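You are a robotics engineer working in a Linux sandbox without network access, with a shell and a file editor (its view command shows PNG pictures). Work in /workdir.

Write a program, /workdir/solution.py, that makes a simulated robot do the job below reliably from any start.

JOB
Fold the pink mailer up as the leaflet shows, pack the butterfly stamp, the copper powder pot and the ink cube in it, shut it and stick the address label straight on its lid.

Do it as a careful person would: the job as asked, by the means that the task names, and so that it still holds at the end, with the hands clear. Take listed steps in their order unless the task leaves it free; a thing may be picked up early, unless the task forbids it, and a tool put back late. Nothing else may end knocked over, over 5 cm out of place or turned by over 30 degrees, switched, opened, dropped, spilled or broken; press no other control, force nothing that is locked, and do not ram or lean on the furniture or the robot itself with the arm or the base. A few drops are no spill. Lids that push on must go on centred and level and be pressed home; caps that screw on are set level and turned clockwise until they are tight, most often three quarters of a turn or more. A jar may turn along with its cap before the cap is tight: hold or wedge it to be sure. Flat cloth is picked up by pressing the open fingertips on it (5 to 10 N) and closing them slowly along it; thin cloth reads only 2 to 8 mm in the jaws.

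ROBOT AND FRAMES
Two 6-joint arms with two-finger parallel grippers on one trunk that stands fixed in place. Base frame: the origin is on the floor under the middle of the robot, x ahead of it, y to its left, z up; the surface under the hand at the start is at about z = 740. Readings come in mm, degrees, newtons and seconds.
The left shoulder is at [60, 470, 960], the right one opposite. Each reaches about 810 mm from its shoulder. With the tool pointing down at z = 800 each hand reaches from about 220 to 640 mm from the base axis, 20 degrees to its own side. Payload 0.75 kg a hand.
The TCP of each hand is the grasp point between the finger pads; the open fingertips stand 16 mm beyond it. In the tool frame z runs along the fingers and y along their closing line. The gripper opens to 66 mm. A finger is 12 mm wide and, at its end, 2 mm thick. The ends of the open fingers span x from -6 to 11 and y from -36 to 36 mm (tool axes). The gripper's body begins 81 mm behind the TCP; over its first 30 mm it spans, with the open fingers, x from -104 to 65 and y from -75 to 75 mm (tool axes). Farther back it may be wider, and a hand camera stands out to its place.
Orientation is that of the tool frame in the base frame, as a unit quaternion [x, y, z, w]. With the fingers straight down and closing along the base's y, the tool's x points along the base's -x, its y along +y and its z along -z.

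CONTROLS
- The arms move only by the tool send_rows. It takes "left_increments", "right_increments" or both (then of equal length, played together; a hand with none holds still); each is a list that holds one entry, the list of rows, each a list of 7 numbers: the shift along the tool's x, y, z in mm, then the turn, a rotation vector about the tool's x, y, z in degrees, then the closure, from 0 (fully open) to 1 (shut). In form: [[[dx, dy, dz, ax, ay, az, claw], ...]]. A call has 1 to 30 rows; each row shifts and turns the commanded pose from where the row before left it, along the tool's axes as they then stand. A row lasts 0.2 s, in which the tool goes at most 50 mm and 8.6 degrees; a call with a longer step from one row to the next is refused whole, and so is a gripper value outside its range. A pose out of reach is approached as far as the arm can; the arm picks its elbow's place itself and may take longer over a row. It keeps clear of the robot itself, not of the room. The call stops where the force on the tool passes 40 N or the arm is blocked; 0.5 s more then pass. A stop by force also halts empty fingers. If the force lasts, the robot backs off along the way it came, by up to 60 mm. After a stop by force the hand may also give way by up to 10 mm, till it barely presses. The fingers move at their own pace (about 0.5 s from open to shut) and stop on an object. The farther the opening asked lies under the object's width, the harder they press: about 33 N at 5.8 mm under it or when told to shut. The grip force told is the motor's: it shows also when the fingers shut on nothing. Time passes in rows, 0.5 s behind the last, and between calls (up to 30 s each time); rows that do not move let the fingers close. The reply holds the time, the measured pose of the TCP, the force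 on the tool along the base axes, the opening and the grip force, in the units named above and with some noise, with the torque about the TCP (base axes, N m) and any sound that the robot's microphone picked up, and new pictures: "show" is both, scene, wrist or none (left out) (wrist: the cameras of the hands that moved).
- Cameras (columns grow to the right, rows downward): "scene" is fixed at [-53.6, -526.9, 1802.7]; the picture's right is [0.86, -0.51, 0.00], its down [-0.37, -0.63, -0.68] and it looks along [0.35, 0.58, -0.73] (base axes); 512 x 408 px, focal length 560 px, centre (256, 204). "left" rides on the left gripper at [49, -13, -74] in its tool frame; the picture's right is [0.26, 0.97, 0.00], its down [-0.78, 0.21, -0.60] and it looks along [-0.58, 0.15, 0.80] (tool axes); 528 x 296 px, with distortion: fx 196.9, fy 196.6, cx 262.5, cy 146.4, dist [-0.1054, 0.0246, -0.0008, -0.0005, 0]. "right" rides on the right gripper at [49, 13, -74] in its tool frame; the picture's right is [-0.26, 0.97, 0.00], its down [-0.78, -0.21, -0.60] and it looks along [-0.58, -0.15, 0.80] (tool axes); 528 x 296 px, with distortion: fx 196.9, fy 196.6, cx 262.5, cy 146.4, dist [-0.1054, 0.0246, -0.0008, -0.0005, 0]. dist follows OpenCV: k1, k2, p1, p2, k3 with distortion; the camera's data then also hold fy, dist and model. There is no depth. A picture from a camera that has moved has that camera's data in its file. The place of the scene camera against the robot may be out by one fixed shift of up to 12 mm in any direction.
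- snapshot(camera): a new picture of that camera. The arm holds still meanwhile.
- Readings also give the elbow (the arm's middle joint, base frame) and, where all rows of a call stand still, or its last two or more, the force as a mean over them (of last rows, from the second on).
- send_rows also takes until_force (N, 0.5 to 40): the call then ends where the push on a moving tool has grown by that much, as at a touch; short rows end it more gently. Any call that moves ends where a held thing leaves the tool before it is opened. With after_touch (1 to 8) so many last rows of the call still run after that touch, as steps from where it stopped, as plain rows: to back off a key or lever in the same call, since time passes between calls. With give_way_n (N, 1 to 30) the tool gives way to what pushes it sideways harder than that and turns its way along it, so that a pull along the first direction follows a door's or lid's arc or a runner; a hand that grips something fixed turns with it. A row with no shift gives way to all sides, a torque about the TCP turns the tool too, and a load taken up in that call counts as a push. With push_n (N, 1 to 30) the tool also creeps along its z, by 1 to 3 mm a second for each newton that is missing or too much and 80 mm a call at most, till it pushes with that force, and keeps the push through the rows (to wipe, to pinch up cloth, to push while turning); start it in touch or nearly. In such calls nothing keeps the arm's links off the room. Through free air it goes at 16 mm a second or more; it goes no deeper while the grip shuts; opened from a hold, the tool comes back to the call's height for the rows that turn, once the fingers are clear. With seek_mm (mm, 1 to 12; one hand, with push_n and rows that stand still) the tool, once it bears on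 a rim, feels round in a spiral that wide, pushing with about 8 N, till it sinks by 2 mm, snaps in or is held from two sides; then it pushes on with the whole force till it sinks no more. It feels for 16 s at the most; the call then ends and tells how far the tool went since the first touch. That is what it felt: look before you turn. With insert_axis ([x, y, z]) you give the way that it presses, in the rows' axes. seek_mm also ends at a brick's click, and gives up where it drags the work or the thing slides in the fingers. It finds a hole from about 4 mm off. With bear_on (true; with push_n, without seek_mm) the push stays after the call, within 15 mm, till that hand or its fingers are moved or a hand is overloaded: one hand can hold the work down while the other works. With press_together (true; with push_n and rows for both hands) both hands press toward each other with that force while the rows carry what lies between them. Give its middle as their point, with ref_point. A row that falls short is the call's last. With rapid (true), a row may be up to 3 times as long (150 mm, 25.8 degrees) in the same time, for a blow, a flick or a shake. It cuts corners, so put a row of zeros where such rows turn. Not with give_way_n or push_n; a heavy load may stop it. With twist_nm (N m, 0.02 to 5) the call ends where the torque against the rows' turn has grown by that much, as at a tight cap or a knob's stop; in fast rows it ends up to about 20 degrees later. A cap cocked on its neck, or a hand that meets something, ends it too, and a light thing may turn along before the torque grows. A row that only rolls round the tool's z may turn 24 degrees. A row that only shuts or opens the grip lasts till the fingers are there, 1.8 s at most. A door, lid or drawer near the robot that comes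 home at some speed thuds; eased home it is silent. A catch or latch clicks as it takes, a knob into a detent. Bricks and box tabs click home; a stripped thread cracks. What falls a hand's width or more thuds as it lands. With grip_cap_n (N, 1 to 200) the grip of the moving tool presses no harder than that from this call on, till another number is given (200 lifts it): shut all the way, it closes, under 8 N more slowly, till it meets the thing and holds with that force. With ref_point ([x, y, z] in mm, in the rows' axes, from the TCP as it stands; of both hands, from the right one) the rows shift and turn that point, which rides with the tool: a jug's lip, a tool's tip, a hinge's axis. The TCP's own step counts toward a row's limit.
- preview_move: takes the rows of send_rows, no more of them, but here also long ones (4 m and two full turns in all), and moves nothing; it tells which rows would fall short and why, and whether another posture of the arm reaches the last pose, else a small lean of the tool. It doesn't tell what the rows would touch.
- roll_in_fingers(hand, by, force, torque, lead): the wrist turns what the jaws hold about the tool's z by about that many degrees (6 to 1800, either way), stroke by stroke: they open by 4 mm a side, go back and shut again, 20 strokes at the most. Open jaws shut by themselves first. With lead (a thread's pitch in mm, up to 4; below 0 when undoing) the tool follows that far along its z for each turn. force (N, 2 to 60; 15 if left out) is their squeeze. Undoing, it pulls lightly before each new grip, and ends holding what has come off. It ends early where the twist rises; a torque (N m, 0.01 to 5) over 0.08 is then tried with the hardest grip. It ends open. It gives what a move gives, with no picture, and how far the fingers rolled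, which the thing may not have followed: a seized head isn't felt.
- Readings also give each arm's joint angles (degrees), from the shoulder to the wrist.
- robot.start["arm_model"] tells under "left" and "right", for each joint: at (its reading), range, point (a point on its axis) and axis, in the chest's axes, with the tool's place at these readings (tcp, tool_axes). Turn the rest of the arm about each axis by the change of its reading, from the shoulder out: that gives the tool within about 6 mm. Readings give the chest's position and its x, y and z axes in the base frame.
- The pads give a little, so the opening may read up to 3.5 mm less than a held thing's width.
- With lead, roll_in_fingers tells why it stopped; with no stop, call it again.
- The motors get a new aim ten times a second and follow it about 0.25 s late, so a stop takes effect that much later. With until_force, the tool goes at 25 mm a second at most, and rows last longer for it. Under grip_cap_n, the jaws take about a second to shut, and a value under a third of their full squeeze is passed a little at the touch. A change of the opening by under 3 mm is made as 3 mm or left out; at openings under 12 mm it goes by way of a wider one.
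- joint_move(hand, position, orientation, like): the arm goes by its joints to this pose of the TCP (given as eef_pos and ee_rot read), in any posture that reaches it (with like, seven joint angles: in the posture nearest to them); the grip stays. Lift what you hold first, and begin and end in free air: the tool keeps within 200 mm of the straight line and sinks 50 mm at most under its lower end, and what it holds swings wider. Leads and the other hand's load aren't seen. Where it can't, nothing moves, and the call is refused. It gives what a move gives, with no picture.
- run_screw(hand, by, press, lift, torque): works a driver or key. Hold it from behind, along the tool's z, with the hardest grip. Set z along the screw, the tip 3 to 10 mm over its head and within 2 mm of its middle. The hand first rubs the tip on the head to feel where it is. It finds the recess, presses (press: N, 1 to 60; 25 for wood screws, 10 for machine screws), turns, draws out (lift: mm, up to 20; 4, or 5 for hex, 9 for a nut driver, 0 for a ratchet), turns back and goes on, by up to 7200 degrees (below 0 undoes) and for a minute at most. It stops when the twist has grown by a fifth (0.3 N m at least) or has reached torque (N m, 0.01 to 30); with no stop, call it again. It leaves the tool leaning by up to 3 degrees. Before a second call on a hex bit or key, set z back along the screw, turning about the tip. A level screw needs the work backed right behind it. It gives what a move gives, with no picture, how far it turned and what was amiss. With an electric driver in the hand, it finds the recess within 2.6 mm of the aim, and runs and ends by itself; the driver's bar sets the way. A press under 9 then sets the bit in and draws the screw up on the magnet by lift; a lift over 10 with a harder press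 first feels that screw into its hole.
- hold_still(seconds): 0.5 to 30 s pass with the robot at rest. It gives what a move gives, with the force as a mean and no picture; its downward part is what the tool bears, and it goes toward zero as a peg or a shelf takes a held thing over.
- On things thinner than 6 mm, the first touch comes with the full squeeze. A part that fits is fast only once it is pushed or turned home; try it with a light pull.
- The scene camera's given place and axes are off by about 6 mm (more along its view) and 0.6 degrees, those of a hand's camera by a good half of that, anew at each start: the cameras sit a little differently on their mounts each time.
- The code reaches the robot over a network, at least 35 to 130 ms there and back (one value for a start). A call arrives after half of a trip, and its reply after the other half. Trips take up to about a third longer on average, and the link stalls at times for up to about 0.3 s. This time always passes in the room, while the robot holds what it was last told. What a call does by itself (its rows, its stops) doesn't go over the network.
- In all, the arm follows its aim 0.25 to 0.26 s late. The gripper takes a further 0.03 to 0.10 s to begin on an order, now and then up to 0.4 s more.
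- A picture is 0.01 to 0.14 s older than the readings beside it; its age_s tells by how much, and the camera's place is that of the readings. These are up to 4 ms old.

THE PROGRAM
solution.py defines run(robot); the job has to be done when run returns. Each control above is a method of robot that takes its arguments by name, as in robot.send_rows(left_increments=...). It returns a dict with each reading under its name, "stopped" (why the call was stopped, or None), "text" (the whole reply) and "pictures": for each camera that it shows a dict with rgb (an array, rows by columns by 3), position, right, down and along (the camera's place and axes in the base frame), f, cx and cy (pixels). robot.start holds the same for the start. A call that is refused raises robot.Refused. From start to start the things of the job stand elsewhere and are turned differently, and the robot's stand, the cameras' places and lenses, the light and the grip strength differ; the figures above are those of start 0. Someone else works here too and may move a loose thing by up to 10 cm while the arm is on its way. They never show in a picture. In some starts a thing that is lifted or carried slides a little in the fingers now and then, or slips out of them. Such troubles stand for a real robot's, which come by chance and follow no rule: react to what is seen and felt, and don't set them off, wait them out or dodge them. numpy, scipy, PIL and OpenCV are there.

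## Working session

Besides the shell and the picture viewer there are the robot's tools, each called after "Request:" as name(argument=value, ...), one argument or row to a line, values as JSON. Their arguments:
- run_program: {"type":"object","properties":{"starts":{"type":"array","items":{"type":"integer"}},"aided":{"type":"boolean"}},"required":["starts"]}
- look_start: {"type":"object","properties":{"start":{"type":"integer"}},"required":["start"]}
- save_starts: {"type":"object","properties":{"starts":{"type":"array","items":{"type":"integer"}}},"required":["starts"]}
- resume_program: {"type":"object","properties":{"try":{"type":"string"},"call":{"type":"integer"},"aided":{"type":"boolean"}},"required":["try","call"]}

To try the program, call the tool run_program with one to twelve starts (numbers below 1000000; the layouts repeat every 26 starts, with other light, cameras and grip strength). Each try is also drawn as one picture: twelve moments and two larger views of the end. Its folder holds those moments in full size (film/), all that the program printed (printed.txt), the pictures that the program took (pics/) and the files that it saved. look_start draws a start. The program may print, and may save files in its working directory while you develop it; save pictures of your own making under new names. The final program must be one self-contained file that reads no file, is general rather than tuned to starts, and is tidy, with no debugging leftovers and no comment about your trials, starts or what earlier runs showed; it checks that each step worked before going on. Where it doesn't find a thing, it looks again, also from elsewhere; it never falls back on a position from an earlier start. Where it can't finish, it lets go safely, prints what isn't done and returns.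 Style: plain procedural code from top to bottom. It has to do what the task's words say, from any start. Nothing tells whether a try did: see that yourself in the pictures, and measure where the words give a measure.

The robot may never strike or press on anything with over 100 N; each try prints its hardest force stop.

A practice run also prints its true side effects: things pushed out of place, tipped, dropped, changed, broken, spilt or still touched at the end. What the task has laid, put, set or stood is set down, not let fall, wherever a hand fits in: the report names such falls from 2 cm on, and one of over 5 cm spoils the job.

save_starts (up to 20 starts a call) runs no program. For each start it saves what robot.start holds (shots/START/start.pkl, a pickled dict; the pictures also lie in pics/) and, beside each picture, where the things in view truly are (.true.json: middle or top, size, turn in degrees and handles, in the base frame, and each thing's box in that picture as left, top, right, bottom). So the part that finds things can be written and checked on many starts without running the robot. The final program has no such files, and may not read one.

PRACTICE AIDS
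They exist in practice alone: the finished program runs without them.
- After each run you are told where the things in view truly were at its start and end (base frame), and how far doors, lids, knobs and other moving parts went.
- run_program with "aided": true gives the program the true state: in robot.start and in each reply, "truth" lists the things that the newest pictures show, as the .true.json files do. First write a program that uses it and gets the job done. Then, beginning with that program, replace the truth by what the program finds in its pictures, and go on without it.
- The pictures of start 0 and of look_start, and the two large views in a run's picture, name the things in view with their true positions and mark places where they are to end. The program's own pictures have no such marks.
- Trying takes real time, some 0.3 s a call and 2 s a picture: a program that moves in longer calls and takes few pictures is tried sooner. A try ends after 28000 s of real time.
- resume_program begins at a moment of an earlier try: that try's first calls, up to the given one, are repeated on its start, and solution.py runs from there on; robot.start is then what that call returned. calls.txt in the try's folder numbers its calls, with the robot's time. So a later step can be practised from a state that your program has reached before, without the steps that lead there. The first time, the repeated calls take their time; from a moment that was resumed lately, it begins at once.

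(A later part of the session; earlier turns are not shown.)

```bash
cd /workdir && ls && wc -l src/*.py && cat src/c_job.py | sed -n 1,520p
```

```text
__pycache__
b.sh
dev
m.png
mk.sh
mkfinal.py
pics
runs
shots
solution.py
src
start0
tmp
   460 src/a_motion.py
   489 src/b_vision.py
  1156 src/c_job.py
   192 src/dev.py
  2297 total
# ---------------------------------------------------------------- poses about the mailer

def at(u, v, z=0.0):
    """A point given in the mailer's frame, with z counted from the table."""
    return np.r_[S['place'][:2], TABLE] + Rz(S['place'][2]) @ [u, v, z]


def local(p):
    """A point's (u, v, z) in the mailer's frame."""
    return (p - at(0, 0)) @ Rz(S['place'][2])


def lean(azimuth, tilt, roll=0.0):
    """Hand axes with the azimuth counted from the mailer's u."""
    return hand_axes(S['place'][2] + azimuth, tilt, roll)


def pitched(R, angle):
    """Hand axes turned about the mailer's u, the tips toward the lid."""
    return rotv(np.radians(angle) * heading(S['place'][2])) @ R


def sideways(h, tilt=30, pitch=0, roll=None):
    """Hand axes that lean in from the hand's own side, by default with the camera toward the robot."""
    return pitched(lean(90 + 90 * SIDE[h], tilt, 90 * SIDE[h] if roll is None else roll), pitch)


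def facing(h, tilt=0):
    """Hand axes for work on a side, pitched so that the gripper's motor stays off the upright lid."""
    return sideways(h, tilt, np.interp(tilt, (15, 30), (30, 14)))


def side_arc(h, crease, v, angle, radius, ahead=0.0):
    """Point on the arc of a flap that folds in from the hand's side."""
    return at(SIDE[h] * (crease + radius * cos(angle) - ahead), v, radius * sin(angle))


def front_arc(u, angle, radius, ahead=0.0):
    """Point on the arc of the front wall."""
    return at(u, -51.5 - radius * cos(angle) + ahead, radius * sin(angle))


def ear_key(wall, style, width=None, press=0):
    """The left hand's grip on the standing back ear when the back wall is at that angle with the table."""
    offset, roll = {'low ear': (22, 0), 'high ear': (46, 180)}[style]
    p = at(-84.8, 51.5 + 25 * cos(wall) - 18 * sin(wall), 1.4 + 25 * sin(wall) + 18 * cos(wall))
    return key(p, lean(90, wall - offset, roll), width, press)


def under_key(v, z, tilt, width=66):
    """The right hand's lower finger under the front wall."""
    return key(at(22, v, z), lean(105, tilt, -90), width, finger=1)


def sweep_key(h, angle, z=16):
    """Shut fingertips on the circle of a front ear."""
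    R = sideways(h, np.interp(angle, (20, 80), (8, 24)), np.interp(angle, (20, 90, 150), (22, 0, -12)))
    return key(at(SIDE[h] * (84.8 + 33 * cos(angle)), -51.5 + 33 * sin(angle), z), R, 0)


def front_key(angle, width=None, press=0):
    """The left hand's grip on the front wall."""
    return key(front_arc(-28, angle, 30), sideways('left', 25, 90 - angle, 0), width, press)


def side_key(h, u, z, tilt, width, finger=-1):
    """The leading (-1) or the trailing (1) finger of the hand that rolls a side wall over."""
    return key(at(SIDE[h] * u, np.interp(z, (12, 28), (-6, -14)), z), facing(h, tilt + 0.3), width, finger=finger)


def wall_key(h, width=None, press=0):
    """A grip from above on the rolled side wall of the hand's own side."""
    return key(at(SIDE[h] * 85, -14, 26), facing(h), width, press)


def wing_key(h, angle, radius=30):
    """Fingers that carry a wing of the upright lid round while the rear one stays behind the lid."""
    u, v = 76.8 + radius * cos(angle) + 5 * sin(angle), LID - radius * sin(angle)
    width = max(0, LID + 4 - v)
    return key(at(SIDE[h] * u, v + width / 2, 106), sideways(h, 50 if h == 'left' else 35, roll=180), width)


def tuck_key(angle, radius=36):
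    """Shut fingertips on the back of the tuck flap of the upright lid."""
    p = at(0, LID - radius * sin(angle) + 3 * cos(angle), 154.6 + radius * cos(angle) + 4 * sin(angle))
    return key(p, sideways('right', 35, roll=180), 0)


def on_lid(lid, radius):
    """(v, z) of a point on the outside of the lid."""
    return np.array([52.4 - radius * sin(lid) + 1.4 * cos(lid), 54.5 + radius * cos(lid) + 1.4 * sin(lid)])


def on_tuck(lid, tuck, depth):
    """(v, z) of a point on the outside of the tuck flap."""
    a = lid + tuck
    return np.array([52.4 - 100.1 * sin(lid) - depth * sin(a) + 1.4 * cos(a),
                     54.5 + 100.1 * cos(lid) + depth * cos(a) + 1.4 * sin(a)])


def lid_key(lid):
    """The right hand's shut fingertips on the outside of the lid."""
    R = sideways('right', np.interp(lid, (0, 60), (35, 15)), np.interp(lid, (0, 70), (0, 28)), 0)
    return key(at(0, *on_lid(lid, 86)), R, 0)


def vee_key(front, back, lead=(0, 0), press=0):
    """The right hand's two fingertips at two points (v, z) in the mailer's middle plane."""
    d = back - front
    v, z = (front + back) / 2 + lead
    R = sideways('right', 15, np.degrees(np.arctan2(d[1], d[0])), 0)
    return key(at(0, v, z + 1.5), R, np.linalg.norm(d), press)


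def item_key(name, foot, azimuth, width=None):
    """A grip on a thing whose foot is at that point, pitched so that the hand will fit between front wall and lid."""
    size, height = ITEMS[name]['size'], ITEMS[name]['grip']
    pitch = np.interp(S['goals'][name][1], (-22, 2, 22), (10, 16, 30))
    ahead = (size[2] - height) / 2 * sin(pitch) / cos(pitch)
    return key(foot + ahead * heading(azimuth) + height * UP, hand_axes(azimuth, pitch, 180), width)


def packed_key(name, width=None):
    """The grip on a thing that stands at its place in the tray."""
    return item_key(name, at(*S['goals'][name], CARD), S['place'][2] + 90, width)


def lay_key(angle, radius, width=0, back=0):
    """The right hand with the label's near end, its far end on the lid."""
    p = at(LABEL_U, 46.5 - radius * cos(angle) - back, 55.5 + radius * sin(angle))
    return key(p, lean(90, np.interp(angle, (5, 52), (58, 45)), -90), width, finger=1 if width else 0)


def drag_keys(middle, swing, reach, z=CARD, press=0):
    """Both hands' tips on the flat blank, on either side of a point."""
    keys = {}
    for h, s in SIDE.items():
        p = np.r_[middle, TABLE + z] + reach * heading(swing - 90 * s)
        tilt = np.interp(np.linalg.norm((p - S[h]['point'][1])[:2]), (420, 700), (10, 36))
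        keys[h] = key(p, hand_axes(65 * s, tilt, 90 * s), 0, press)
    return keys


# ---------------------------------------------------------------- room to work

def needs(stage):
    """The most demanding keys of a stage, each with its hand, and the angles at which the card then stands."""
    h = 'right' if stage.startswith('right') else 'left'
    o, s = other(h), SIDE[h]
    if stage in ('left back ear', 'right back ear'):
        return [(o, key(at(-s * 34, 42), sideways(o, 20), 0)),
                (h, key(at(s * 142, 74), sideways(h, 8), 66, finger=1)),
                (h, key(at(s * 51, 74), sideways(h, 25), 30, finger=1))], {}
    if stage == 'back':
        return [(h, ear_key(0, 'low ear', 33)), (o, key(at(55, -22), facing(o, 16), 0))], {}
    if stage == 'front':
        return [(h, ear_key(82, 'low ear', 0)), (h, ear_key(18, 'low ear', 33)), (o, under_key(-106, 10, 26)),
                (o, under_key(-78, 8, 34)), (o, key(at(28, -108, 20), sideways(o), 0)),
                (h, key(at(-10, 33), sideways(h, 30, 9), 0))], {'back': 30}
    if stage in ('left front ear', 'right front ear'):
        return [(h, key(at(s * 108, -100, 16), sweep_key(h, 0)[1], 0)), (h, sweep_key(h, 90)), (h, sweep_key(h, 162)),
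                (o, key(at(0, 0), sideways(o, 28), 0))], {'back': 35}
    if stage in ('left side', 'right side'):
        lift = ((208, 14, 30), (155, 68, 30), (133, 79, 25), (110, 82, 20), (91, 80, 15))
        work = [(h, side_key(h, u, z, tilt, 66, 1)) for u, z, tilt in lift]
        work += [(h, side_key(h, 160, 60, 15, 14)), (h, side_key(h, 52, 27, 7, 39)), (h, wall_key(h, 0))]
        if h == 'left':
            return [(o, wall_key(o, 0))] + work, {'back': 90, 'right outer': 90}
        return [(o, ear_key(a, 'high ear', 33)) for a in (35, 95)] + [(o, front_key(90, 36))] + work, {'back': 35}
    keys = [(h, packed_key(name, 50)) for name in ITEMS] + [(h, wing_key(h, -40, 38)), (o, wing_key(o, -40, 38))]
    keys += [(h, key(at(-86, 5, 56), sideways(h, 35), 0)), (o, tuck_key(-35, 42)), (o, lid_key(-19)), (o, lid_key(80)),
             (o, lay_key(52, 74)), (o, lay_key(4, 72, 16, 24))]
    return keys, {'back': 90, 'left outer': 90, 'right outer': 90}


def gap(P, names):
    """How far points stay from the things of those names."""
    least = np.full(P.shape[:-1], 99.0)
    for name in names:
        top, yaw = (at(0, 0), S['place'][2]) if name == TRAY else S['seen'][name]
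        for middle, half in SHAPES[name]:
            Q = np.abs((P - top) @ Rz(yaw) - middle) - half
            least = np.minimum(least, np.linalg.norm(np.maximum(Q, 0), axis=-1) + np.minimum(Q.max(-1), 0))
    return least


def balls_at(h, goal):
    """The centres and radii of the balls that stand for a hand at a key."""
    p, R, width, _ = goal
    balls = hand_balls(h, width)
    return p + (balls[:, :3] - TIP) @ R.T, balls[:, 3]


def hand_room(h, goal, names, shifts=np.zeros((1, 3))):
    """For each shift of a key, the least of the spare reach, the wrist's bend and the gaps to stand and things."""
    P, r = balls_at(h, goal)
    P = P + shifts[:, None]
    x, y, z = (goal[0] - 216 * goal[1][:, 2] + shifts - S[h]['point'][1]).T
    level = np.hypot(x, y)
    span = np.hypot(level, z)
    slope = np.arctan2(z, level) - np.arccos(np.minimum((span ** 2 - 3450) / (600 * span), 1))
    forearm = np.c_[x / level * np.cos(slope), y / level * np.cos(slope), np.sin(slope)]
    bend = np.degrees(np.arccos(np.minimum(forearm @ goal[1][:, 2], 1)))
    stand = np.hypot(np.maximum(P[..., 0] - 180, 0), np.maximum(P[..., 2] - 833, 0)) - 5
    return np.min([585 - span, bend - 2, (np.minimum(stand, gap(P, names)) - r).min(1)], axis=0)


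def best_shift(keys, card, names, middle):
    """The shift that brings a point of the mailer to where keys and card have most room, and that room."""
    XY = np.mgrid[280:445:5.0, -100:205:5.0].reshape(2, -1).T
    shifts = np.vstack([np.zeros(3), np.c_[XY - middle[:2], np.zeros(len(XY))]])
    room = np.min([hand_room(h, k, names, shifts) for h, k in keys]
                  + [gap(card + f * shifts[:, None], names).min(1) + 8 * (f < 1) for f in (0.5, 1)], axis=0)
    high = np.vstack([balls_at(h, k)[0] + np.outer(balls_at(h, k)[1], [1, 0, 0]) for h, k in keys] + [card])
    leaflet = S['far'] + 10 - (high[:, 0] - 0.6 * (high[:, 2] - TABLE)).max() - shifts[:, 0]
    support = middle[0] + shifts[:, 0] - min(S['near'] + 100, 365) + 10
    room = np.min([room, leaflet, support], axis=0)
    i = np.argmax(np.minimum(room, 14) - 0.025 * np.linalg.norm(shifts, axis=1) - 2 * shifts.any(1))
    return shifts[i], room[i]


def best_place(stage, names=None):
    """The shift of the mailer that suits a stage, and the room that it leaves."""
    keys, fold = needs(stage)
    return best_shift(keys, card_points(fold, S['place']), S['seen'] if names is None else names, at(0, 0))


def in_place(stage, angle, distance):
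    """Whether the mailer lies square and at the place for a stage, within an angle and a distance."""
    return abs(wrap(S['place'][2] + 90)) < angle and np.linalg.norm(best_place(stage)[0]) < distance


def make_room(h, stage):
    """Drag the mailer with the hand that holds it to the place for a stage; by a wall it is also turned square."""
    turn = wrap(-90 - S['place'][2]) if S[h]['holds'] == 'wall' else 0
    S['place'][2] += turn
    shift = best_place(stage)[0]
    if shift.any() or abs(turn) > 1:
        p, R = aimed(h)
        goal = at(0, 0) + Rz(turn) @ (p - at(0, 0)) + shift
        lag = give(h, 3 * (goal - p) / np.linalg.norm(goal - p))
        glide(h, [key(q, Rz(turn) @ R, None, S[h]['press']) for q in (goal + lag, goal)], 4, 2)
        S['place'][:2] += shift[:2]


# ---------------------------------------------------------------- looking and holding

def park(h):
    """Take a hand far out to its own side."""
    rise(h, 200)
    travel(h, key([300, -SIDE[h] * 400, 950], hand_axes(SIDE[h] * 20, 0), 66))


def release(h):
    """Let go of the card; a back wall that is held up by its ear is eased back first."""
    if S[h]['holds'] in ('low ear', 'high ear') and S['fold']['back'] > 50 and not S['latched']:
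        turn_ear(42, 4)
    if S[h]['holds']:
        let_go(h, back=110 if S[h]['holds'] == 'lid' else 60)


def aside(h, height=200):
    """Take a hand to its place beside the mailer, from where its camera sees it."""
    release(h)
    p, R = aimed(h)
    goal = in_reach(h, key(at(0, 0, height) - [80, SIDE[h] * 150, 0], hand_axes(SIDE[h] * 60, 15), 66))
    if np.linalg.norm(p - goal[0]) + 100 * np.linalg.norm(R - goal[1]) > 40:
        rise(h, 90)
        travel(h, goal)


def look():
    """Measure the mailer anew, the free hands standing aside; again from elsewhere if it is not where it was."""
    hands = [h for h in HANDS if not S[h]['press']]
    for height in (200, 280, 200, 245):
        before = at(0, 0)
        for h in hands:
            aside(h, height)
        if locate(hands) and np.linalg.norm(at(0, 0) - before) < 40:
            return
    raise Failed('the mailer is not to be seen')


def inspect(name, h, top):
    """Look for a thing from close above a point."""
    rise(h, top[2] - TABLE + 125)
    travel(h, in_reach(h, key(top + [-20, 0, 125], hand_axes(0, 0), 66)))
    return spot(name, h, top)


def search(*names):
    """Look for things from high over the table, strip by strip, and make sure of each from close by."""
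    h, missing = 'right' if LABEL in names else 'left', list(names)
    park(other(h))
    for y in -SIDE[h] * np.array([300, 130, 470, -30]):
        pics = []
        for x, tilt in ((300, 0), (330, 20), (440, 20)):
            rise(h, 230)
            travel(h, in_reach(h, key([x, y, TABLE + 250], hand_axes(0, tilt), 66)))
            pics.append(view(h))
        for name in list(missing):
            middle = np.array([450, y, TABLE + (FEEDER if name == LABEL else ITEMS[name]['size'][2])])
            found = sorted((match(pic, name, middle, 270) for pic in pics), key=lambda option: -option[0])
            if any(score > SURE[name] - 0.12 and inspect(name, h, top) for score, top, _ in found):
                missing.remove(name)
        if not missing:
            break
    park(h)
    return not missing


def pin(h, u, v, R, stage=None, force=18):
    """Hold the base down with the shut fingertips, in place of the other hand, and drag it to the place for a stage."""
    if S[other(h)]['press']:
        aside(other(h))
    release(h)
    for drag in (9, 13, 15):
        height = 12 + 1.5 * (60 - v) * sin(S['fold']['base'])
        options = [pitched(R, -a) for a in range(0, 31, 5)]
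        first = max(options, key=lambda Q: min(hand_room(h, key(at(u, v), Q, 0), [])[0], 1))
        descend(h, key(at(u, v, height), first, 0), height + 2 if S[h]['press'] else 110)
        glide(h, [key(at(u, v, CARD), first), key(at(u, v, CARD), first, 0, drag)], 3)
        S['fold']['base'] = 0
        if stage:
            make_room(h, stage)
        glide(h, [key(aimed(h)[0], R, 0, drag), key(aimed(h)[0], R, 0, force)], 3, 3)
        if not stage:
            return
        look()
        if np.linalg.norm((aimed(h)[0] - at(u, v))[:2]) < 14:
            return
    raise Failed('the mailer does not follow the fingers')


def pinch(h, part, goal, press, height=110, start=42 * UP):
    """Take a part of the card between the fingers and bear down on it."""
    descend(h, key(goal[0] + start, *goal[1:3]), height)
    settle(h, goal)
    grip(h, 0)
    S[h]['holds'] = part
    if S[h]['width'] < 0.8:
        raise Failed('the %s is not between the %s fingers' % (part, h))
    glide(h, [key(*goal[:2], 0, press)], 3)


def take_ear(style, press):
    """Take the left back ear, and note the hinge about which it will swing."""
    wall = S['fold']['back'] - S['fold']['base']
    S['ear'] = dict(wall=wall, hinge=at(0, 51.5, 1.4), axis=heading(S['place'][2]), key=ear_key(wall, style, 33))
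    pinch('left', style, S['ear']['key'], press)


def turn_ear(wall, press, pull=0.0):
    """Swing the back wall to an angle with the table by the ear that the left hand holds, pulling toward the front."""
    h, ear = 'left', S['ear']
    (p, R), hinge = ear['key'][:2], ear['hinge']
    now = ear['wall'] + np.degrees(logr(aimed(h)[1] @ R.T) @ ear['axis'])
    lead = give(h, pull * heading(S['place'][2] - 90))
    turns = [rotv(np.radians(a - ear['wall']) * ear['axis']) for a in np.linspace(now, wall, 6)[1:]]
    glide(h, [key(hinge + Q @ (p - hinge) + lead, Q @ R, 0, press) for Q in turns], 4, 4)
    S['fold'].update(back=wall, base=0)


def back_off(h):
    """Put back what a hand carries, open it, draw it out along its fingers and lift it."""
    for _ in range(3):
        try:
            if h == 'left' and S['carrying'] and S[h]['width'] > 28:
                name, goal = S['carrying']
                rise(h, 95)
                cross(name, over(goal, 50))
                set_down(goal)
            elif S[h]['holds']:
                release(h)
            elif aimed(h)[0][2] < TABLE + 180:
                let_go(h, min(66, S[h]['width'] + 24), 40)
            return rise(h, 130)
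        except (Failed, S['robot'].Refused) as trouble:
            print('The %s hand did not get clear: %s' % (h, trouble))


def recover():
    """After a trouble: the hand that holds the mailer bears down anew, the other gets clear, and both look."""
    for h in sorted(HANDS, key=lambda h: not S[h]['press']):
        if S[h]['press'] and not S[other(h)]['press']:
            heel(h, 0)
        else:
            back_off(h)
    S.update(carrying=None, heel=0)
    if 'far' in S:
        look()


def attempt(what, act, *args, tries=3):
    """Repeat a step until it reports that it has worked."""
    for _ in range(tries):
        try:
            if act(*args):
                return
        except Failed as trouble:
            print('Trouble while trying to %s: %s' % (what, trouble))
            recover()
    raise Failed('could not ' + what)


# ---------------------------------------------------------------- getting ready

def survey():
    """Find the blank, and calibrate both arms on pictures of it from many sides."""
    for h in HANDS:
        park(h)
    for h in HANDS:
        aside(h, 250)
    if not find_blank():
        return False
    for h in HANDS:
        park(h)
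    pics, middle = [], at(0, 60)
    for h in HANDS:
        d = middle - S[h]['point'][1]
        azimuth = np.degrees(np.arctan2(d[1], d[0]))
        for back, height, swing, tilt, roll in ((120, 130, -10, 20, 45), (60, 150, 0, 15, 0), (110, 100, 15, 35, -60),
                                                (40, 120, 0, 30, -130), (20, 130, -5, 35, 60), (60, 130, 0, 25, 110)):
            for k in range(30):
                goal = key(middle - (back + 4 * k) * heading(azimuth) + height * UP,
                           hand_axes(azimuth + SIDE[h] * swing, tilt + k, SIDE[h] * roll), 66)
                if np.linalg.norm(goal[0] - 216 * goal[1][:, 2] - S[h]['point'][1]) < 560:
                    break
            travel(h, goal)
            pics.append(view(h))
        park(h)
    if not calibrate(pics):
        return False
    x = card_points({}, S['place'])[:, 0]
    S.update(near=x.min(), far=max(x.max(), 560))  # the free depth of the table; the leaflet stands behind it
    return True


def others(name):
    """What the left hand has to keep clear of while it deals with a thing."""
    return [n for n in S['seen'] if n != name] + [TRAY] * bool(S['latched'])


def best_azimuth(name, foot, azimuths):
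    """The azimuth from which the left hand best takes or sets down a thing at that place, and its merit."""
    d = foot - S['left']['point'][1]

    def merit(azimuth):
        aslant = wrap(azimuth - np.degrees(np.arctan2(d[1], d[0])))  # the wrist's roll ends where this is nought
        room = hand_room('left', item_key(name, foot, azimuth, 66), others(name), np.outer((0, 30, 60, 90), UP))
        return min(*room, abs(aslant) - 15, 10) - 0.02 * abs(aslant - 45)

    return max(((azimuth, merit(azimuth)) for azimuth in azimuths), key=lambda option: option[1])


def cross(name, goal):
    """Bring the left hand to a key on its way to a thing or with it, as low as the tray and the other things allow."""
    h, arm = 'left', S['left']
    here, balls = key(*aimed(h)), hand_balls(h, arm['opening'])
    if S['carrying']:
        balls = np.vstack([balls, [4, 0, 10, 32]])

    def risk(height):
        ends = [in_reach(h, over(k, z))[:2] for k in (here, goal) for z in range(110, height, 20)]
        lifted = tips_at(arm, in_reach(h, over(here, height))[0], arm['aim'] + arm['zero'])
        way = route(h, lifted, in_reach(h, over(goal, height)))
        poses = [(p - R @ TIP, R) for p, R in ends] + [fk(arm, q)[:2] for q in way]
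        room = (gap(np.array([p + balls[:, :3] @ R.T for p, R in poses]), others(name)) - balls[:, 3]).min(1)
        return np.sum(np.maximum(14 - room, 0) ** 2) + 0.5 * height

    descend(h, goal, min(range(50 if S['carrying'] else 90, 271, 20), key=risk))


def draw_away(name):
    """Slide a thing away from the tray under a fingertip."""
    h, (top, yaw) = 'left', S['seen'][name]
    R, goal = sideways(h, 40, 0, 0), top + [0, 60, 0]
    descend(h, key(top + 10 * UP, R, 0))
    glide(h, [key(top, R), key(top, R, 0, 5), key(goal, R, 0, 5), key(goal, R)], 3)
    S['seen'][name] = goal, yaw


def in_tray(name):
    """Whether a thing was last seen inside the folded tray."""
    u, v, _ = local(S['seen'][name][0])
    return bool(S['latched']) and abs(u) < 66 and abs(v) < 40


def pick_up(name):
    """Take a thing from the table with the left hand and tell how it is turned against the hand's azimuth."""
    h, just_found = 'left', False
    for _ in range(5):
        top, yaw = S['seen'][name]
        azimuths = np.arange(-180, 180, 10) if name == POT else yaw + np.arange(4) * 90
        azimuth, merit = best_azimuth(name, np.r_[top[:2], TABLE], azimuths)
        if in_tray(name):
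            break
        if merit < 0 and S['latched'] and gap(top, [TRAY]) < 95:
            draw_away(name)
            just_found = False
            continue
        cross(name, over(item_key(name, np.r_[top[:2], TABLE], azimuth, 66), 62))
        if not (spot(name, h) or just_found):
            just_found = search(name)
            if not just_found:
                break
        elif np.linalg.norm(S['seen'][name][0] - top) < 12:
            top, seen_yaw = S['seen'][name]
            azimuth += 0 if name == POT else (seen_yaw - azimuth + 45) % 90 - 45
            goal = item_key(name, np.r_[top[:2], TABLE], azimuth, 66)
            settle(h, over(goal, 45))
            settle(h, goal)
            grip(h, 0, grip_cap_n=20)
            if not 28 < S[h]['width'] < 54:
                raise Failed('the %s is not in the fingers' % name)
            S['carrying'] = name, key(*goal[:2])
            return seen_yaw - azimuth
    raise Failed('the %s is not to be found on the table' % name)
```

```bash
cd /workdir && sed -n 520,900p src/c_job.py
```

```text
def set_down(goal):
    """Lower the thing in the left hand until it stands, let go and lift the hand."""
    h, (p, R) = 'left', goal[:2]
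    if S[h]['width'] < 28:
        raise Failed('the thing has slipped out of the fingers')
    settle(h, key(p + 32 * UP, R))
    glide(h, [key(p + 15 * UP, R)], 4)
    height = where(h)[0][2] - p[2]
    for z in (9, 3, -3, -9):
        glide(h, [key(p + z * UP, R)], 4)
        before, height = height, where(h)[0][2] - p[2]
        if height > z + 3 and before - height < 2.5:
            break
    if height > 19:
        raise Failed('something lies where the thing is to stand')
    glide(h, [key(p + max(z, height - 3) * UP, R)], 2)
    S['carrying'] = None
    grip(h, S[h]['width'] + 9, grip_cap_n=200)
    rise(h, 75)


def working_area():
    """Balls (centres, radii) that the hands and the card will fill while the mailer is folded."""
    start = S['place'].copy()
    S['place'] = np.r_[at(0, 50)[:2] - [50, 0], -90]
    P, r = [card_points({}, start)], []
    for stage in STAGES:
        shift, room = best_place(stage)
        bare, most = best_place(stage, [LABEL])
        S['place'][:2] += (shift if room > min(most, 9) - 3 else bare)[:2]
        keys, fold = needs(stage)
        P.append(card_points(fold, S['place']))
        r += [balls_at(h, k) for h, k in keys]
    S['place'] = start
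    P = np.vstack(P)
    return np.vstack([P] + [b[0] for b in r]), np.concatenate([np.zeros(len(P))] + [b[1] for b in r])


def clear_space():
    """Move the things that lie in the way of the folding farther off."""
    P, r = working_area()
    for name, item in ITEMS.items():
        if (gap(P, [name]) - r).min() > 6:
            continue
        tops = np.array([S['seen'][n][0] for n in ITEMS])
        spots = np.mgrid[S['near'] + 75:S['far'] + 30:10, 100:tops[:, 1].max() + 25:10].reshape(2, -1).T
        rest = tops[[n != name for n in ITEMS], :2]
        low = P[:, 2] - r < TABLE + 45
        leaflet = np.maximum(S['far'] + 20 - spots[:, 0], np.abs(spots[:, 1] - at(0, 70)[1]) - 280)
        room = np.min([(np.linalg.norm(spots[:, None] - P[low, :2], axis=2) - r[low]).min(1) - 32,
                       np.linalg.norm(spots[:, None] - rest, axis=2).min(1) - 65, leaflet - 32], axis=0)
        distance = np.linalg.norm(spots - S['seen'][name][0][:2], axis=1)
        foot = np.r_[spots[np.argmax(np.minimum(room, 25) - 0.02 * distance)], TABLE]
        probe('to %s room %.0f' % (foot, room[np.argmax(np.minimum(room, 25) - 0.02 * distance)]))
        turned = pick_up(name)
        azimuth = best_azimuth(name, foot, np.arange(-180, 180, 10))[0]
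        goal = item_key(name, foot, azimuth)
        cross(name, over(goal, 50))
        set_down(goal)
        S['seen'][name] = foot + item['size'] * UP, azimuth + turned
        if not spot(name, 'left'):
            return False
    return True


def turn_blank():
    """Slide the flat blank round under both hands' fingertips until its lid points away from the robot."""
    look()
    if in_place('left back ear', 5, 30):
        return True
    yaw = S['place'][2]
    whole = wrap(-90 - yaw)
    turn, first, v, reach = whole, -whole, 0, 118  # the fingers stand on the two sides
    room = min(hand_room(h, k, S['seen'])[0] for h, k in drag_keys(at(0, 0)[:2], first, reach).items())
    if abs(whole) > 40 or room < 3:
        turn = np.clip(2 * whole, -60, 60)  # or close together in the middle, where they slip by half
        first, v, reach = -turn / 2, 50, 72
    middle = at(0, v)[:2]

    def turned(angle):
        return np.r_[middle - v * heading(yaw + angle + 90)[:2], yaw + angle]

    card = np.vstack([card_points({}, turned(a)) for a in np.linspace(0, turn, 2 + int(abs(turn) / 15))])
    keys = [item for a in (first, first + turn) for item in drag_keys(middle, a, reach).items()]
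    free = best_shift(keys, card, S['seen'], middle)[0][:2]
    S['place'] = turned(turn) + np.r_[free, 0]
    final = np.zeros(2) if v else best_place('left back ear')[0][:2]
    way = [(middle, first), (middle + free, first), (middle + free, first + 1.1 * turn + 2 * np.sign(turn)),
           (middle + free + final, first + turn)]
    for h, k in drag_keys(middle, first, reach, 12).items():
        descend(h, k)
    rows = [drag_keys(middle, first, reach, z, press)
            for z, press in ((9, 0), (6, 0), (CARD, 0), (CARD, 4), (CARD, 7), (CARD, 10))]
    for (p0, a0), (p1, a1) in zip(way, way[1:]):
        n = int(max(np.linalg.norm(p1 - p0) / 5, abs(a1 - a0) / 2.5)) + 1
        rows += [drag_keys(p0 + f * (p1 - p0), a0 + f * (a1 - a0), reach, CARD, 10) for f in np.arange(1, n + 1) / n]
    rows += [drag_keys(*way[-1], reach, z, press) for z, press in ((CARD, 5), (CARD, 0), (10, 0), (25, 0))]
    play({h: solve(h, [row[h] for row in rows]) for h in HANDS})
    S['place'] = turned(turn / 2 if v else turn) + np.r_[free + final, 0]
    return False


# ---------------------------------------------------------------- folding the tray

def fold_back_ear(h):
    """Lift a back ear by the friction of a finger on its edge and fold it flat, so that it springs back to upright."""
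    o, name = other(h), h + ' back ear'

    def ear(angle, radius, lead=0, tilt=8, width=66):
        return key(side_arc(h, 84.8, 74, angle, radius) + lead, sideways(h, tilt), width, finger=1)

    pin(o, -SIDE[h] * 34, 42, sideways(o, 20), name)
    inward = heading(S['place'][2] + 90 + 90 * SIDE[h])
    descend(h, ear(0, 54.4, 8 * UP))
    if S['fold'][name] < 18:
        lead = give(h, 9 * inward) * [1, 1, 0.6]
        glide(h, [ear(0, 54.4, -2.5 * UP), ear(0, 48.4, -2 * UP), ear(0, 48.4, lead - 2 * UP)], 2)
        glide(h, [ear(a, 48.4, lead - 2 * UP) for a in range(5, 56, 5)], 3)
        glide(h, [ear(50, 62.4), ear(25, 60.4), ear(8, 56.4)])
    up = [ear(a, 48.4, 4 * inward - min(14, 48.4 * sin(a) - 6) * UP, 8, 66 - 36 * (a - 25) / 65)
          for a in np.linspace(25, 90, 9)]
    glide(h, up + [ear(a, 34, 2 * UP, 8 + 17 * (a - 90) / 90, 30) for a in np.linspace(105, 180, 8)], 6)
    glide(h, [ear(a, 34 + (180 - a) / 4, 0, 25, 30) for a in np.linspace(165, 90, 6)], 8)
    S['fold'][name] = 91
    look()
    return S['fold'][name] > 78


def fold_back_wall():
    """Break the back wall's crease by its standing ear: partly where the flat blank has room, then fully."""
    h, o = 'left', 'right'
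    stage, angle, R = ('back', 64, sideways(o, 28, 6)) if S['fold']['back'] < 19 else ('front', 87, facing(o, 16))
    pin(o, 55, -22, R, stage, 15)
    take_ear('low ear', 1)
    turn_ear(angle, 2, 5)
    turn_ear(angle / 2 - 2, 1)
    aside(h)
    S['fold']['back'] = angle / 2 - 5
    look()
    return S['fold']['back'] > 33


def start_front_wall():
    """Rock the base up by the back wall, get a finger under the front wall and give that its first fold."""
    h = 'right'
    aside('left')
    look()
    rest = S['fold']['back']
    take_ear('low ear', 4)
    aside(h)
    turn_ear(rest - 18, 4)
    S['fold'].update(back=rest, base=18)
    look()
    descend(h, under_key(-112, 45, 20, 56))
    glide(h, [under_key(-106, 10, 26), under_key(-78, 8, 34)], 8)
    let_go('left')
    pin('left', -10, 0, sideways('left', 33), force=20)
    keys = [key(front_arc(22, a, min(42, 28 + a / 5)) + 2 * UP, lean(105 + a / 4, 38 - a / 8, -90), 66 - a / 3,
                finger=1) for a in np.linspace(30, 102, 6)]
    glide(h, keys, 6)
    glide(h, [key(front_arc(22, a, r), keys[-1][1], 40, finger=1) for a, r in ((60, 46), (42, 56), (42, 70))], 8)
    S['fold']['front'] = 42
    look()
    return S['fold']['front'] > 28


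def fold_front_wall():
    """Fold the front wall flat onto the base, so that it springs back to upright."""
    h = 'right'
    R = sideways(h)
    pin('left', -10, 33, sideways('left', 30, 9), 'front', 20)
    descend(h, key(at(28, -108, 20), R, 0))
    glide(h, [key(front_arc(28, a, 54, -7) - 14 * UP, R) for a in (42, 55, 70, 85)]
          + [key(front_arc(28, a, 44, ahead) + 2 * UP, R, 0, press)
             for a, ahead, press in ((100, -4, 0), (113, 0, 0), (132, 10, 4))])
    for _ in range(10):  # the wall is stiff from here on: keep the finger near its edge
        _, v, z = local(where(h)[0]) - [0, -51.5, 0]
        angle = np.degrees(np.arctan2(z, -v))
        probe('%.0f r%.0f F%s' % (angle, np.hypot(v, z), (np.array(S['reply']['right_wrist_force']) @ Rz(S['place'][2])).round()))
        if angle > 147:
            break
        glide(h, [key(aimed(h)[0] + 0.8 * (front_arc(28, angle + 8, 43) - where(h)[0]), R, 0, 4)], 3)
    glide(h, [key(front_arc(28, a, 46 + (170 - a) / 4), R) for a in np.linspace(150, 90, 5)], 8)
    S['fold'].update({'front': 87, 'left front ear': -30, 'right front ear': -30})
    look()
    return angle > 140 and S['fold']['front'] > 70


def fold_front_ear(h):
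    """Sweep a front ear round against the wall, which the other hand keeps leaning out a little."""
    s, o, name = SIDE[h], other(h), h + ' front ear'
    pin(o, 0, -29, sideways(o, 28), name)
    glide(o, [key(aimed(o)[0], sideways(o, 28, 5), 0, S[o]['press'])], 3, 3)
    look()
    R = sweep_key(h, 0)[1]
    descend(h, key(at(s * 108, -106, 70), R, 0), 100)
    glide(h, [key(at(s * 108, -96, 16), R)], 15, free=True)
    glide(h, [sweep_key(h, a) for a in np.r_[-40:36:15, 50:163:16]])
    glide(h, [sweep_key(h, 135, 20), sweep_key(h, 110, 45), sweep_key(h, 90, 80)], 8)
    S['fold'][name] = 85
    look()
    return S['fold'][name] > 72


def square_up():
    """By the front wall, stand that upright and slide the mailer square to the place for its right side."""
    h = 'left'
    aside('right')
    aside(h)
    look()
    pinch(h, 'wall', front_key(S['fold']['front'] - S['fold']['base'], 36), 8, 75)
    glide(h, [front_key(a, 0, 9) for a in np.linspace(S['fold']['front'], 92, 4)], 3, 3)
    make_room(h, 'right side')
    glide(h, [key(aimed(h)[0], front_key(a)[1], 0, 11) for a in (95, 90)], 3, 2)
    S['fold'].update(front=88, base=0)
    aside(h)
    look()
    return S['fold']['front'] > 77 and in_place('right side', 4, 20)


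def hold_for(h):
    """Have the other hand hold the mailer for the work on this one's side: by the back ear, or by the finished side."""
    o = other(h)
    for _ in range(4):
        if h == 'left' and not S[o]['holds']:
            pinch(o, 'wall', wall_key(o, 36), 8, 75)
            make_room(o, 'left side')
        if h == 'right' and not S[o]['holds']:
            take_ear('high ear', 6)
        set_back_wall(82)
        look()
        if S['fold']['back'] > 74:
            return
        if S['fold']['back'] > 60:  # the ear has slid in the fingers
            S['ear']['wall'] -= 78 - S['fold']['back']
        else:
            aside(o)
            look()
    raise Failed('the back wall does not stand up')


def set_back_wall(*angles):
    """Until the right side locks it, the back wall leans back for that side to pass the lid, then stands square."""
    if not S['latched']:
        for angle in angles:
            turn_ear(angle, 11)


def heel(h, angle):
    """Have the mailer tipped by an angle about its lower edge on the side of the hand that holds it."""
    (p, R), edge = aimed(h), at(SIDE[h] * 88, 0)
    Q = rotv(np.radians(SIDE[h] * (angle - S['heel'])) * heading(S['place'][2] + 90))
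    S['heel'] = angle
    glide(h, [key(edge + Q @ (p - edge), Q @ R, None, S[h]['press'])], 3, 2)


def side_creases(h):
    """The three creases of a side wall."""
    return [h + ' outer', h + ' top', h + ' inner']


def side_angles(h):
    """How far a side's outer wall stands up, and how far its inner wall is curled over."""
    outer, top, inner = [S['fold'][name] for name in side_creases(h)]
    return outer, top + inner


def rolled(h):
    """Whether a side stands, with its inner wall down in the tray."""
    return side_angles(h)[0] > 80 and side_angles(h)[1] > 150


def crease_side(h):
    """Get a finger under a side, stand its outer wall against the ears and break the crease on top of it."""
    def about_foot(angle, radius):
        u, z = 88.2 + radius * cos(angle), 1.4 + radius * sin(angle)
        return side_key(h, u, z, np.interp(angle, (45, 88), (30, 15)), 66, 1)

    def about_top(angle, radius, lead=0):
        u, z = 88.2 - radius * sin(angle) - lead * cos(angle), 54.4 + radius * cos(angle) - lead * sin(angle)
        return side_key(h, u, z, 15, np.interp(angle, (40, 70, 95), (66, 42, 10)), 1)

    hold_for(h)
    S['clicked'] = False
    heel(other(h), 6.5)
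    descend(h, side_key(h, 208, 14, 30, 66, 1))
    glide(h, [side_key(h, 187, 12, 30, 66, 1)])
    probe('heeled')
    heel(other(h), 0)
    glide(h, [about_foot(a, r) for a, r in ((15, 98), (30, 96), (45, 94), (60, 90), (75, 84), (88, 79))])
    probe('up')
    glide(h, [about_top(10, 25, 9), about_top(40, 25, 9), about_top(65, 25, 9), about_top(50, 25)], 4)
    probe('70')
    set_back_wall(*SQUARE)
    glide(h, [about_top(62, 27, 9), about_top(76, 42, 9)], 4)
    probe('76')
    glide(h, [about_top(95, 45, 6), about_top(112, 46, 5)], 4)
    probe('118')
    glide(h, [about_top(90, 43), about_top(55, 42)]
          + [side_key(h, u, z, 15, 50, 1) for u, z in ((90, 92), (135, 90), (150, 120))], 8)
    S['fold'].update(zip(side_creases(h), (40, 48, 16)))
    look()
    return side_angles(h)[1] > 35


def press_side(h):
    """From a pinch on a rolled side, push its inner wall down, then press on its top."""
    grip(h, 0, grip_cap_n=10)
    p, R = where(h)
    for press in (10, 18):
        glide(h, [key(p, R, 0, press)], 3)
    glide(h, [key(where(h)[0], R, 0)], 3)
    u = local(where(h)[0])[0]
    grip(h, 33, grip_cap_n=200)
    rise(h, 75)
    probe('free')
    p, R = at(u - SIDE[h] * 1.5, -16, 57), facing(h)
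    settle(h, key(p + 12 * UP, R, 5))
    for press in (13, 22):
        glide(h, [key(p, R, 5, press)], 3)
    rise(h, 75)


def roll_side(h):
    """Stand an outer wall up, curl its inner wall over the ears and bring the tab to its slot."""
    hold_for(h)
    outer, curl = side_angles(h)
    if curl < 85:
        descend(h, side_key(h, 160, 60, 15, 14), 130)
        keys = [side_key(h, 88.2 + 76 * cos(a), 1.4 + 76 * sin(a), 15, min(a - 40, 50))
                for a in np.linspace(55, 108, 6)]
        glide(h, keys + [side_key(h, 57, 60, 15, 50)])
    else:  # the side is hooked over already: the trailing finger stands it up
        keys = [side_key(h, 90 + 54 * cos(a) - 9 * sin(tilt) + gap, 54 * sin(a) - 8 * cos(tilt), tilt, 66, 1)
                for a, tilt, gap in zip(np.linspace(outer, 90, 4), (10, 18, 26, 34), (8, 0, 0, -2))]
        descend(h, keys[0], 120)
        glide(h, keys[1:] + [side_key(h, 46, 62, 20, 50)], 4)
    probe('over')
    set_back_wall(*SQUARE)
    glide(h, [side_key(h, 52, 58, 20, 36), side_key(h, 49, 45, 15, 37)], 3)
    probe('backed')
    glide(h, [side_key(h, 51, 27, 7, 37), side_key(h, 57, 14, 0, 34), side_key(h, 61, 11, 0, 30)], 3)
    probe('curl')
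    for rock in (5, 9):  # leaning the hand lifts the inner wall, so that its tab can slide over the base
        z = where(h, fingertip(aimed(h)[1], S[h]['width'], -1))[0][2] - TABLE
        glide(h, [side_key(h, u, z + tilt / 4, tilt, width)
                  for u, tilt, width in ((62, 0, 29), (71, 0.8 * rock, 17), (78, rock, 6), (80, 0, 0))], 2, 2)
        grip(h, 0)
        probe('pinch')
        if S[h]['width'] < 12:
            break
    if not 5 < S[h]['width'] < 13:
        raise Failed('the inner wall has not come round')
    press_side(h)
    S['fold'].update(dict.fromkeys(side_creases(h), 90))
    look()
    return rolled(h)


def lock(angles):
    """Note creases that can no longer move."""
    S['fold'].update(angles)
    S.update(latched=S['latched'] + list(angles), creases=[])


def latch_side(h):
    """Squeeze and press a rolled side until its tab has clicked home."""
    if not rolled(h) and not roll_side(h):
        return False
    if not S['clicked']:
        descend(h, wall_key(h, 36), 75)
        grip(h, 0)
        press_side(h)
        look()
    if not (S['clicked'] and rolled(h)):
        return False
    lock(dict.fromkeys(side_creases(h), 90))
    lock({'base': 0, 'front': 88.5, 'back': 88.5, h + ' front ear': 88, h + ' back ear': 88})
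    if h == 'right':
        let_go('left', 22, 12)
```

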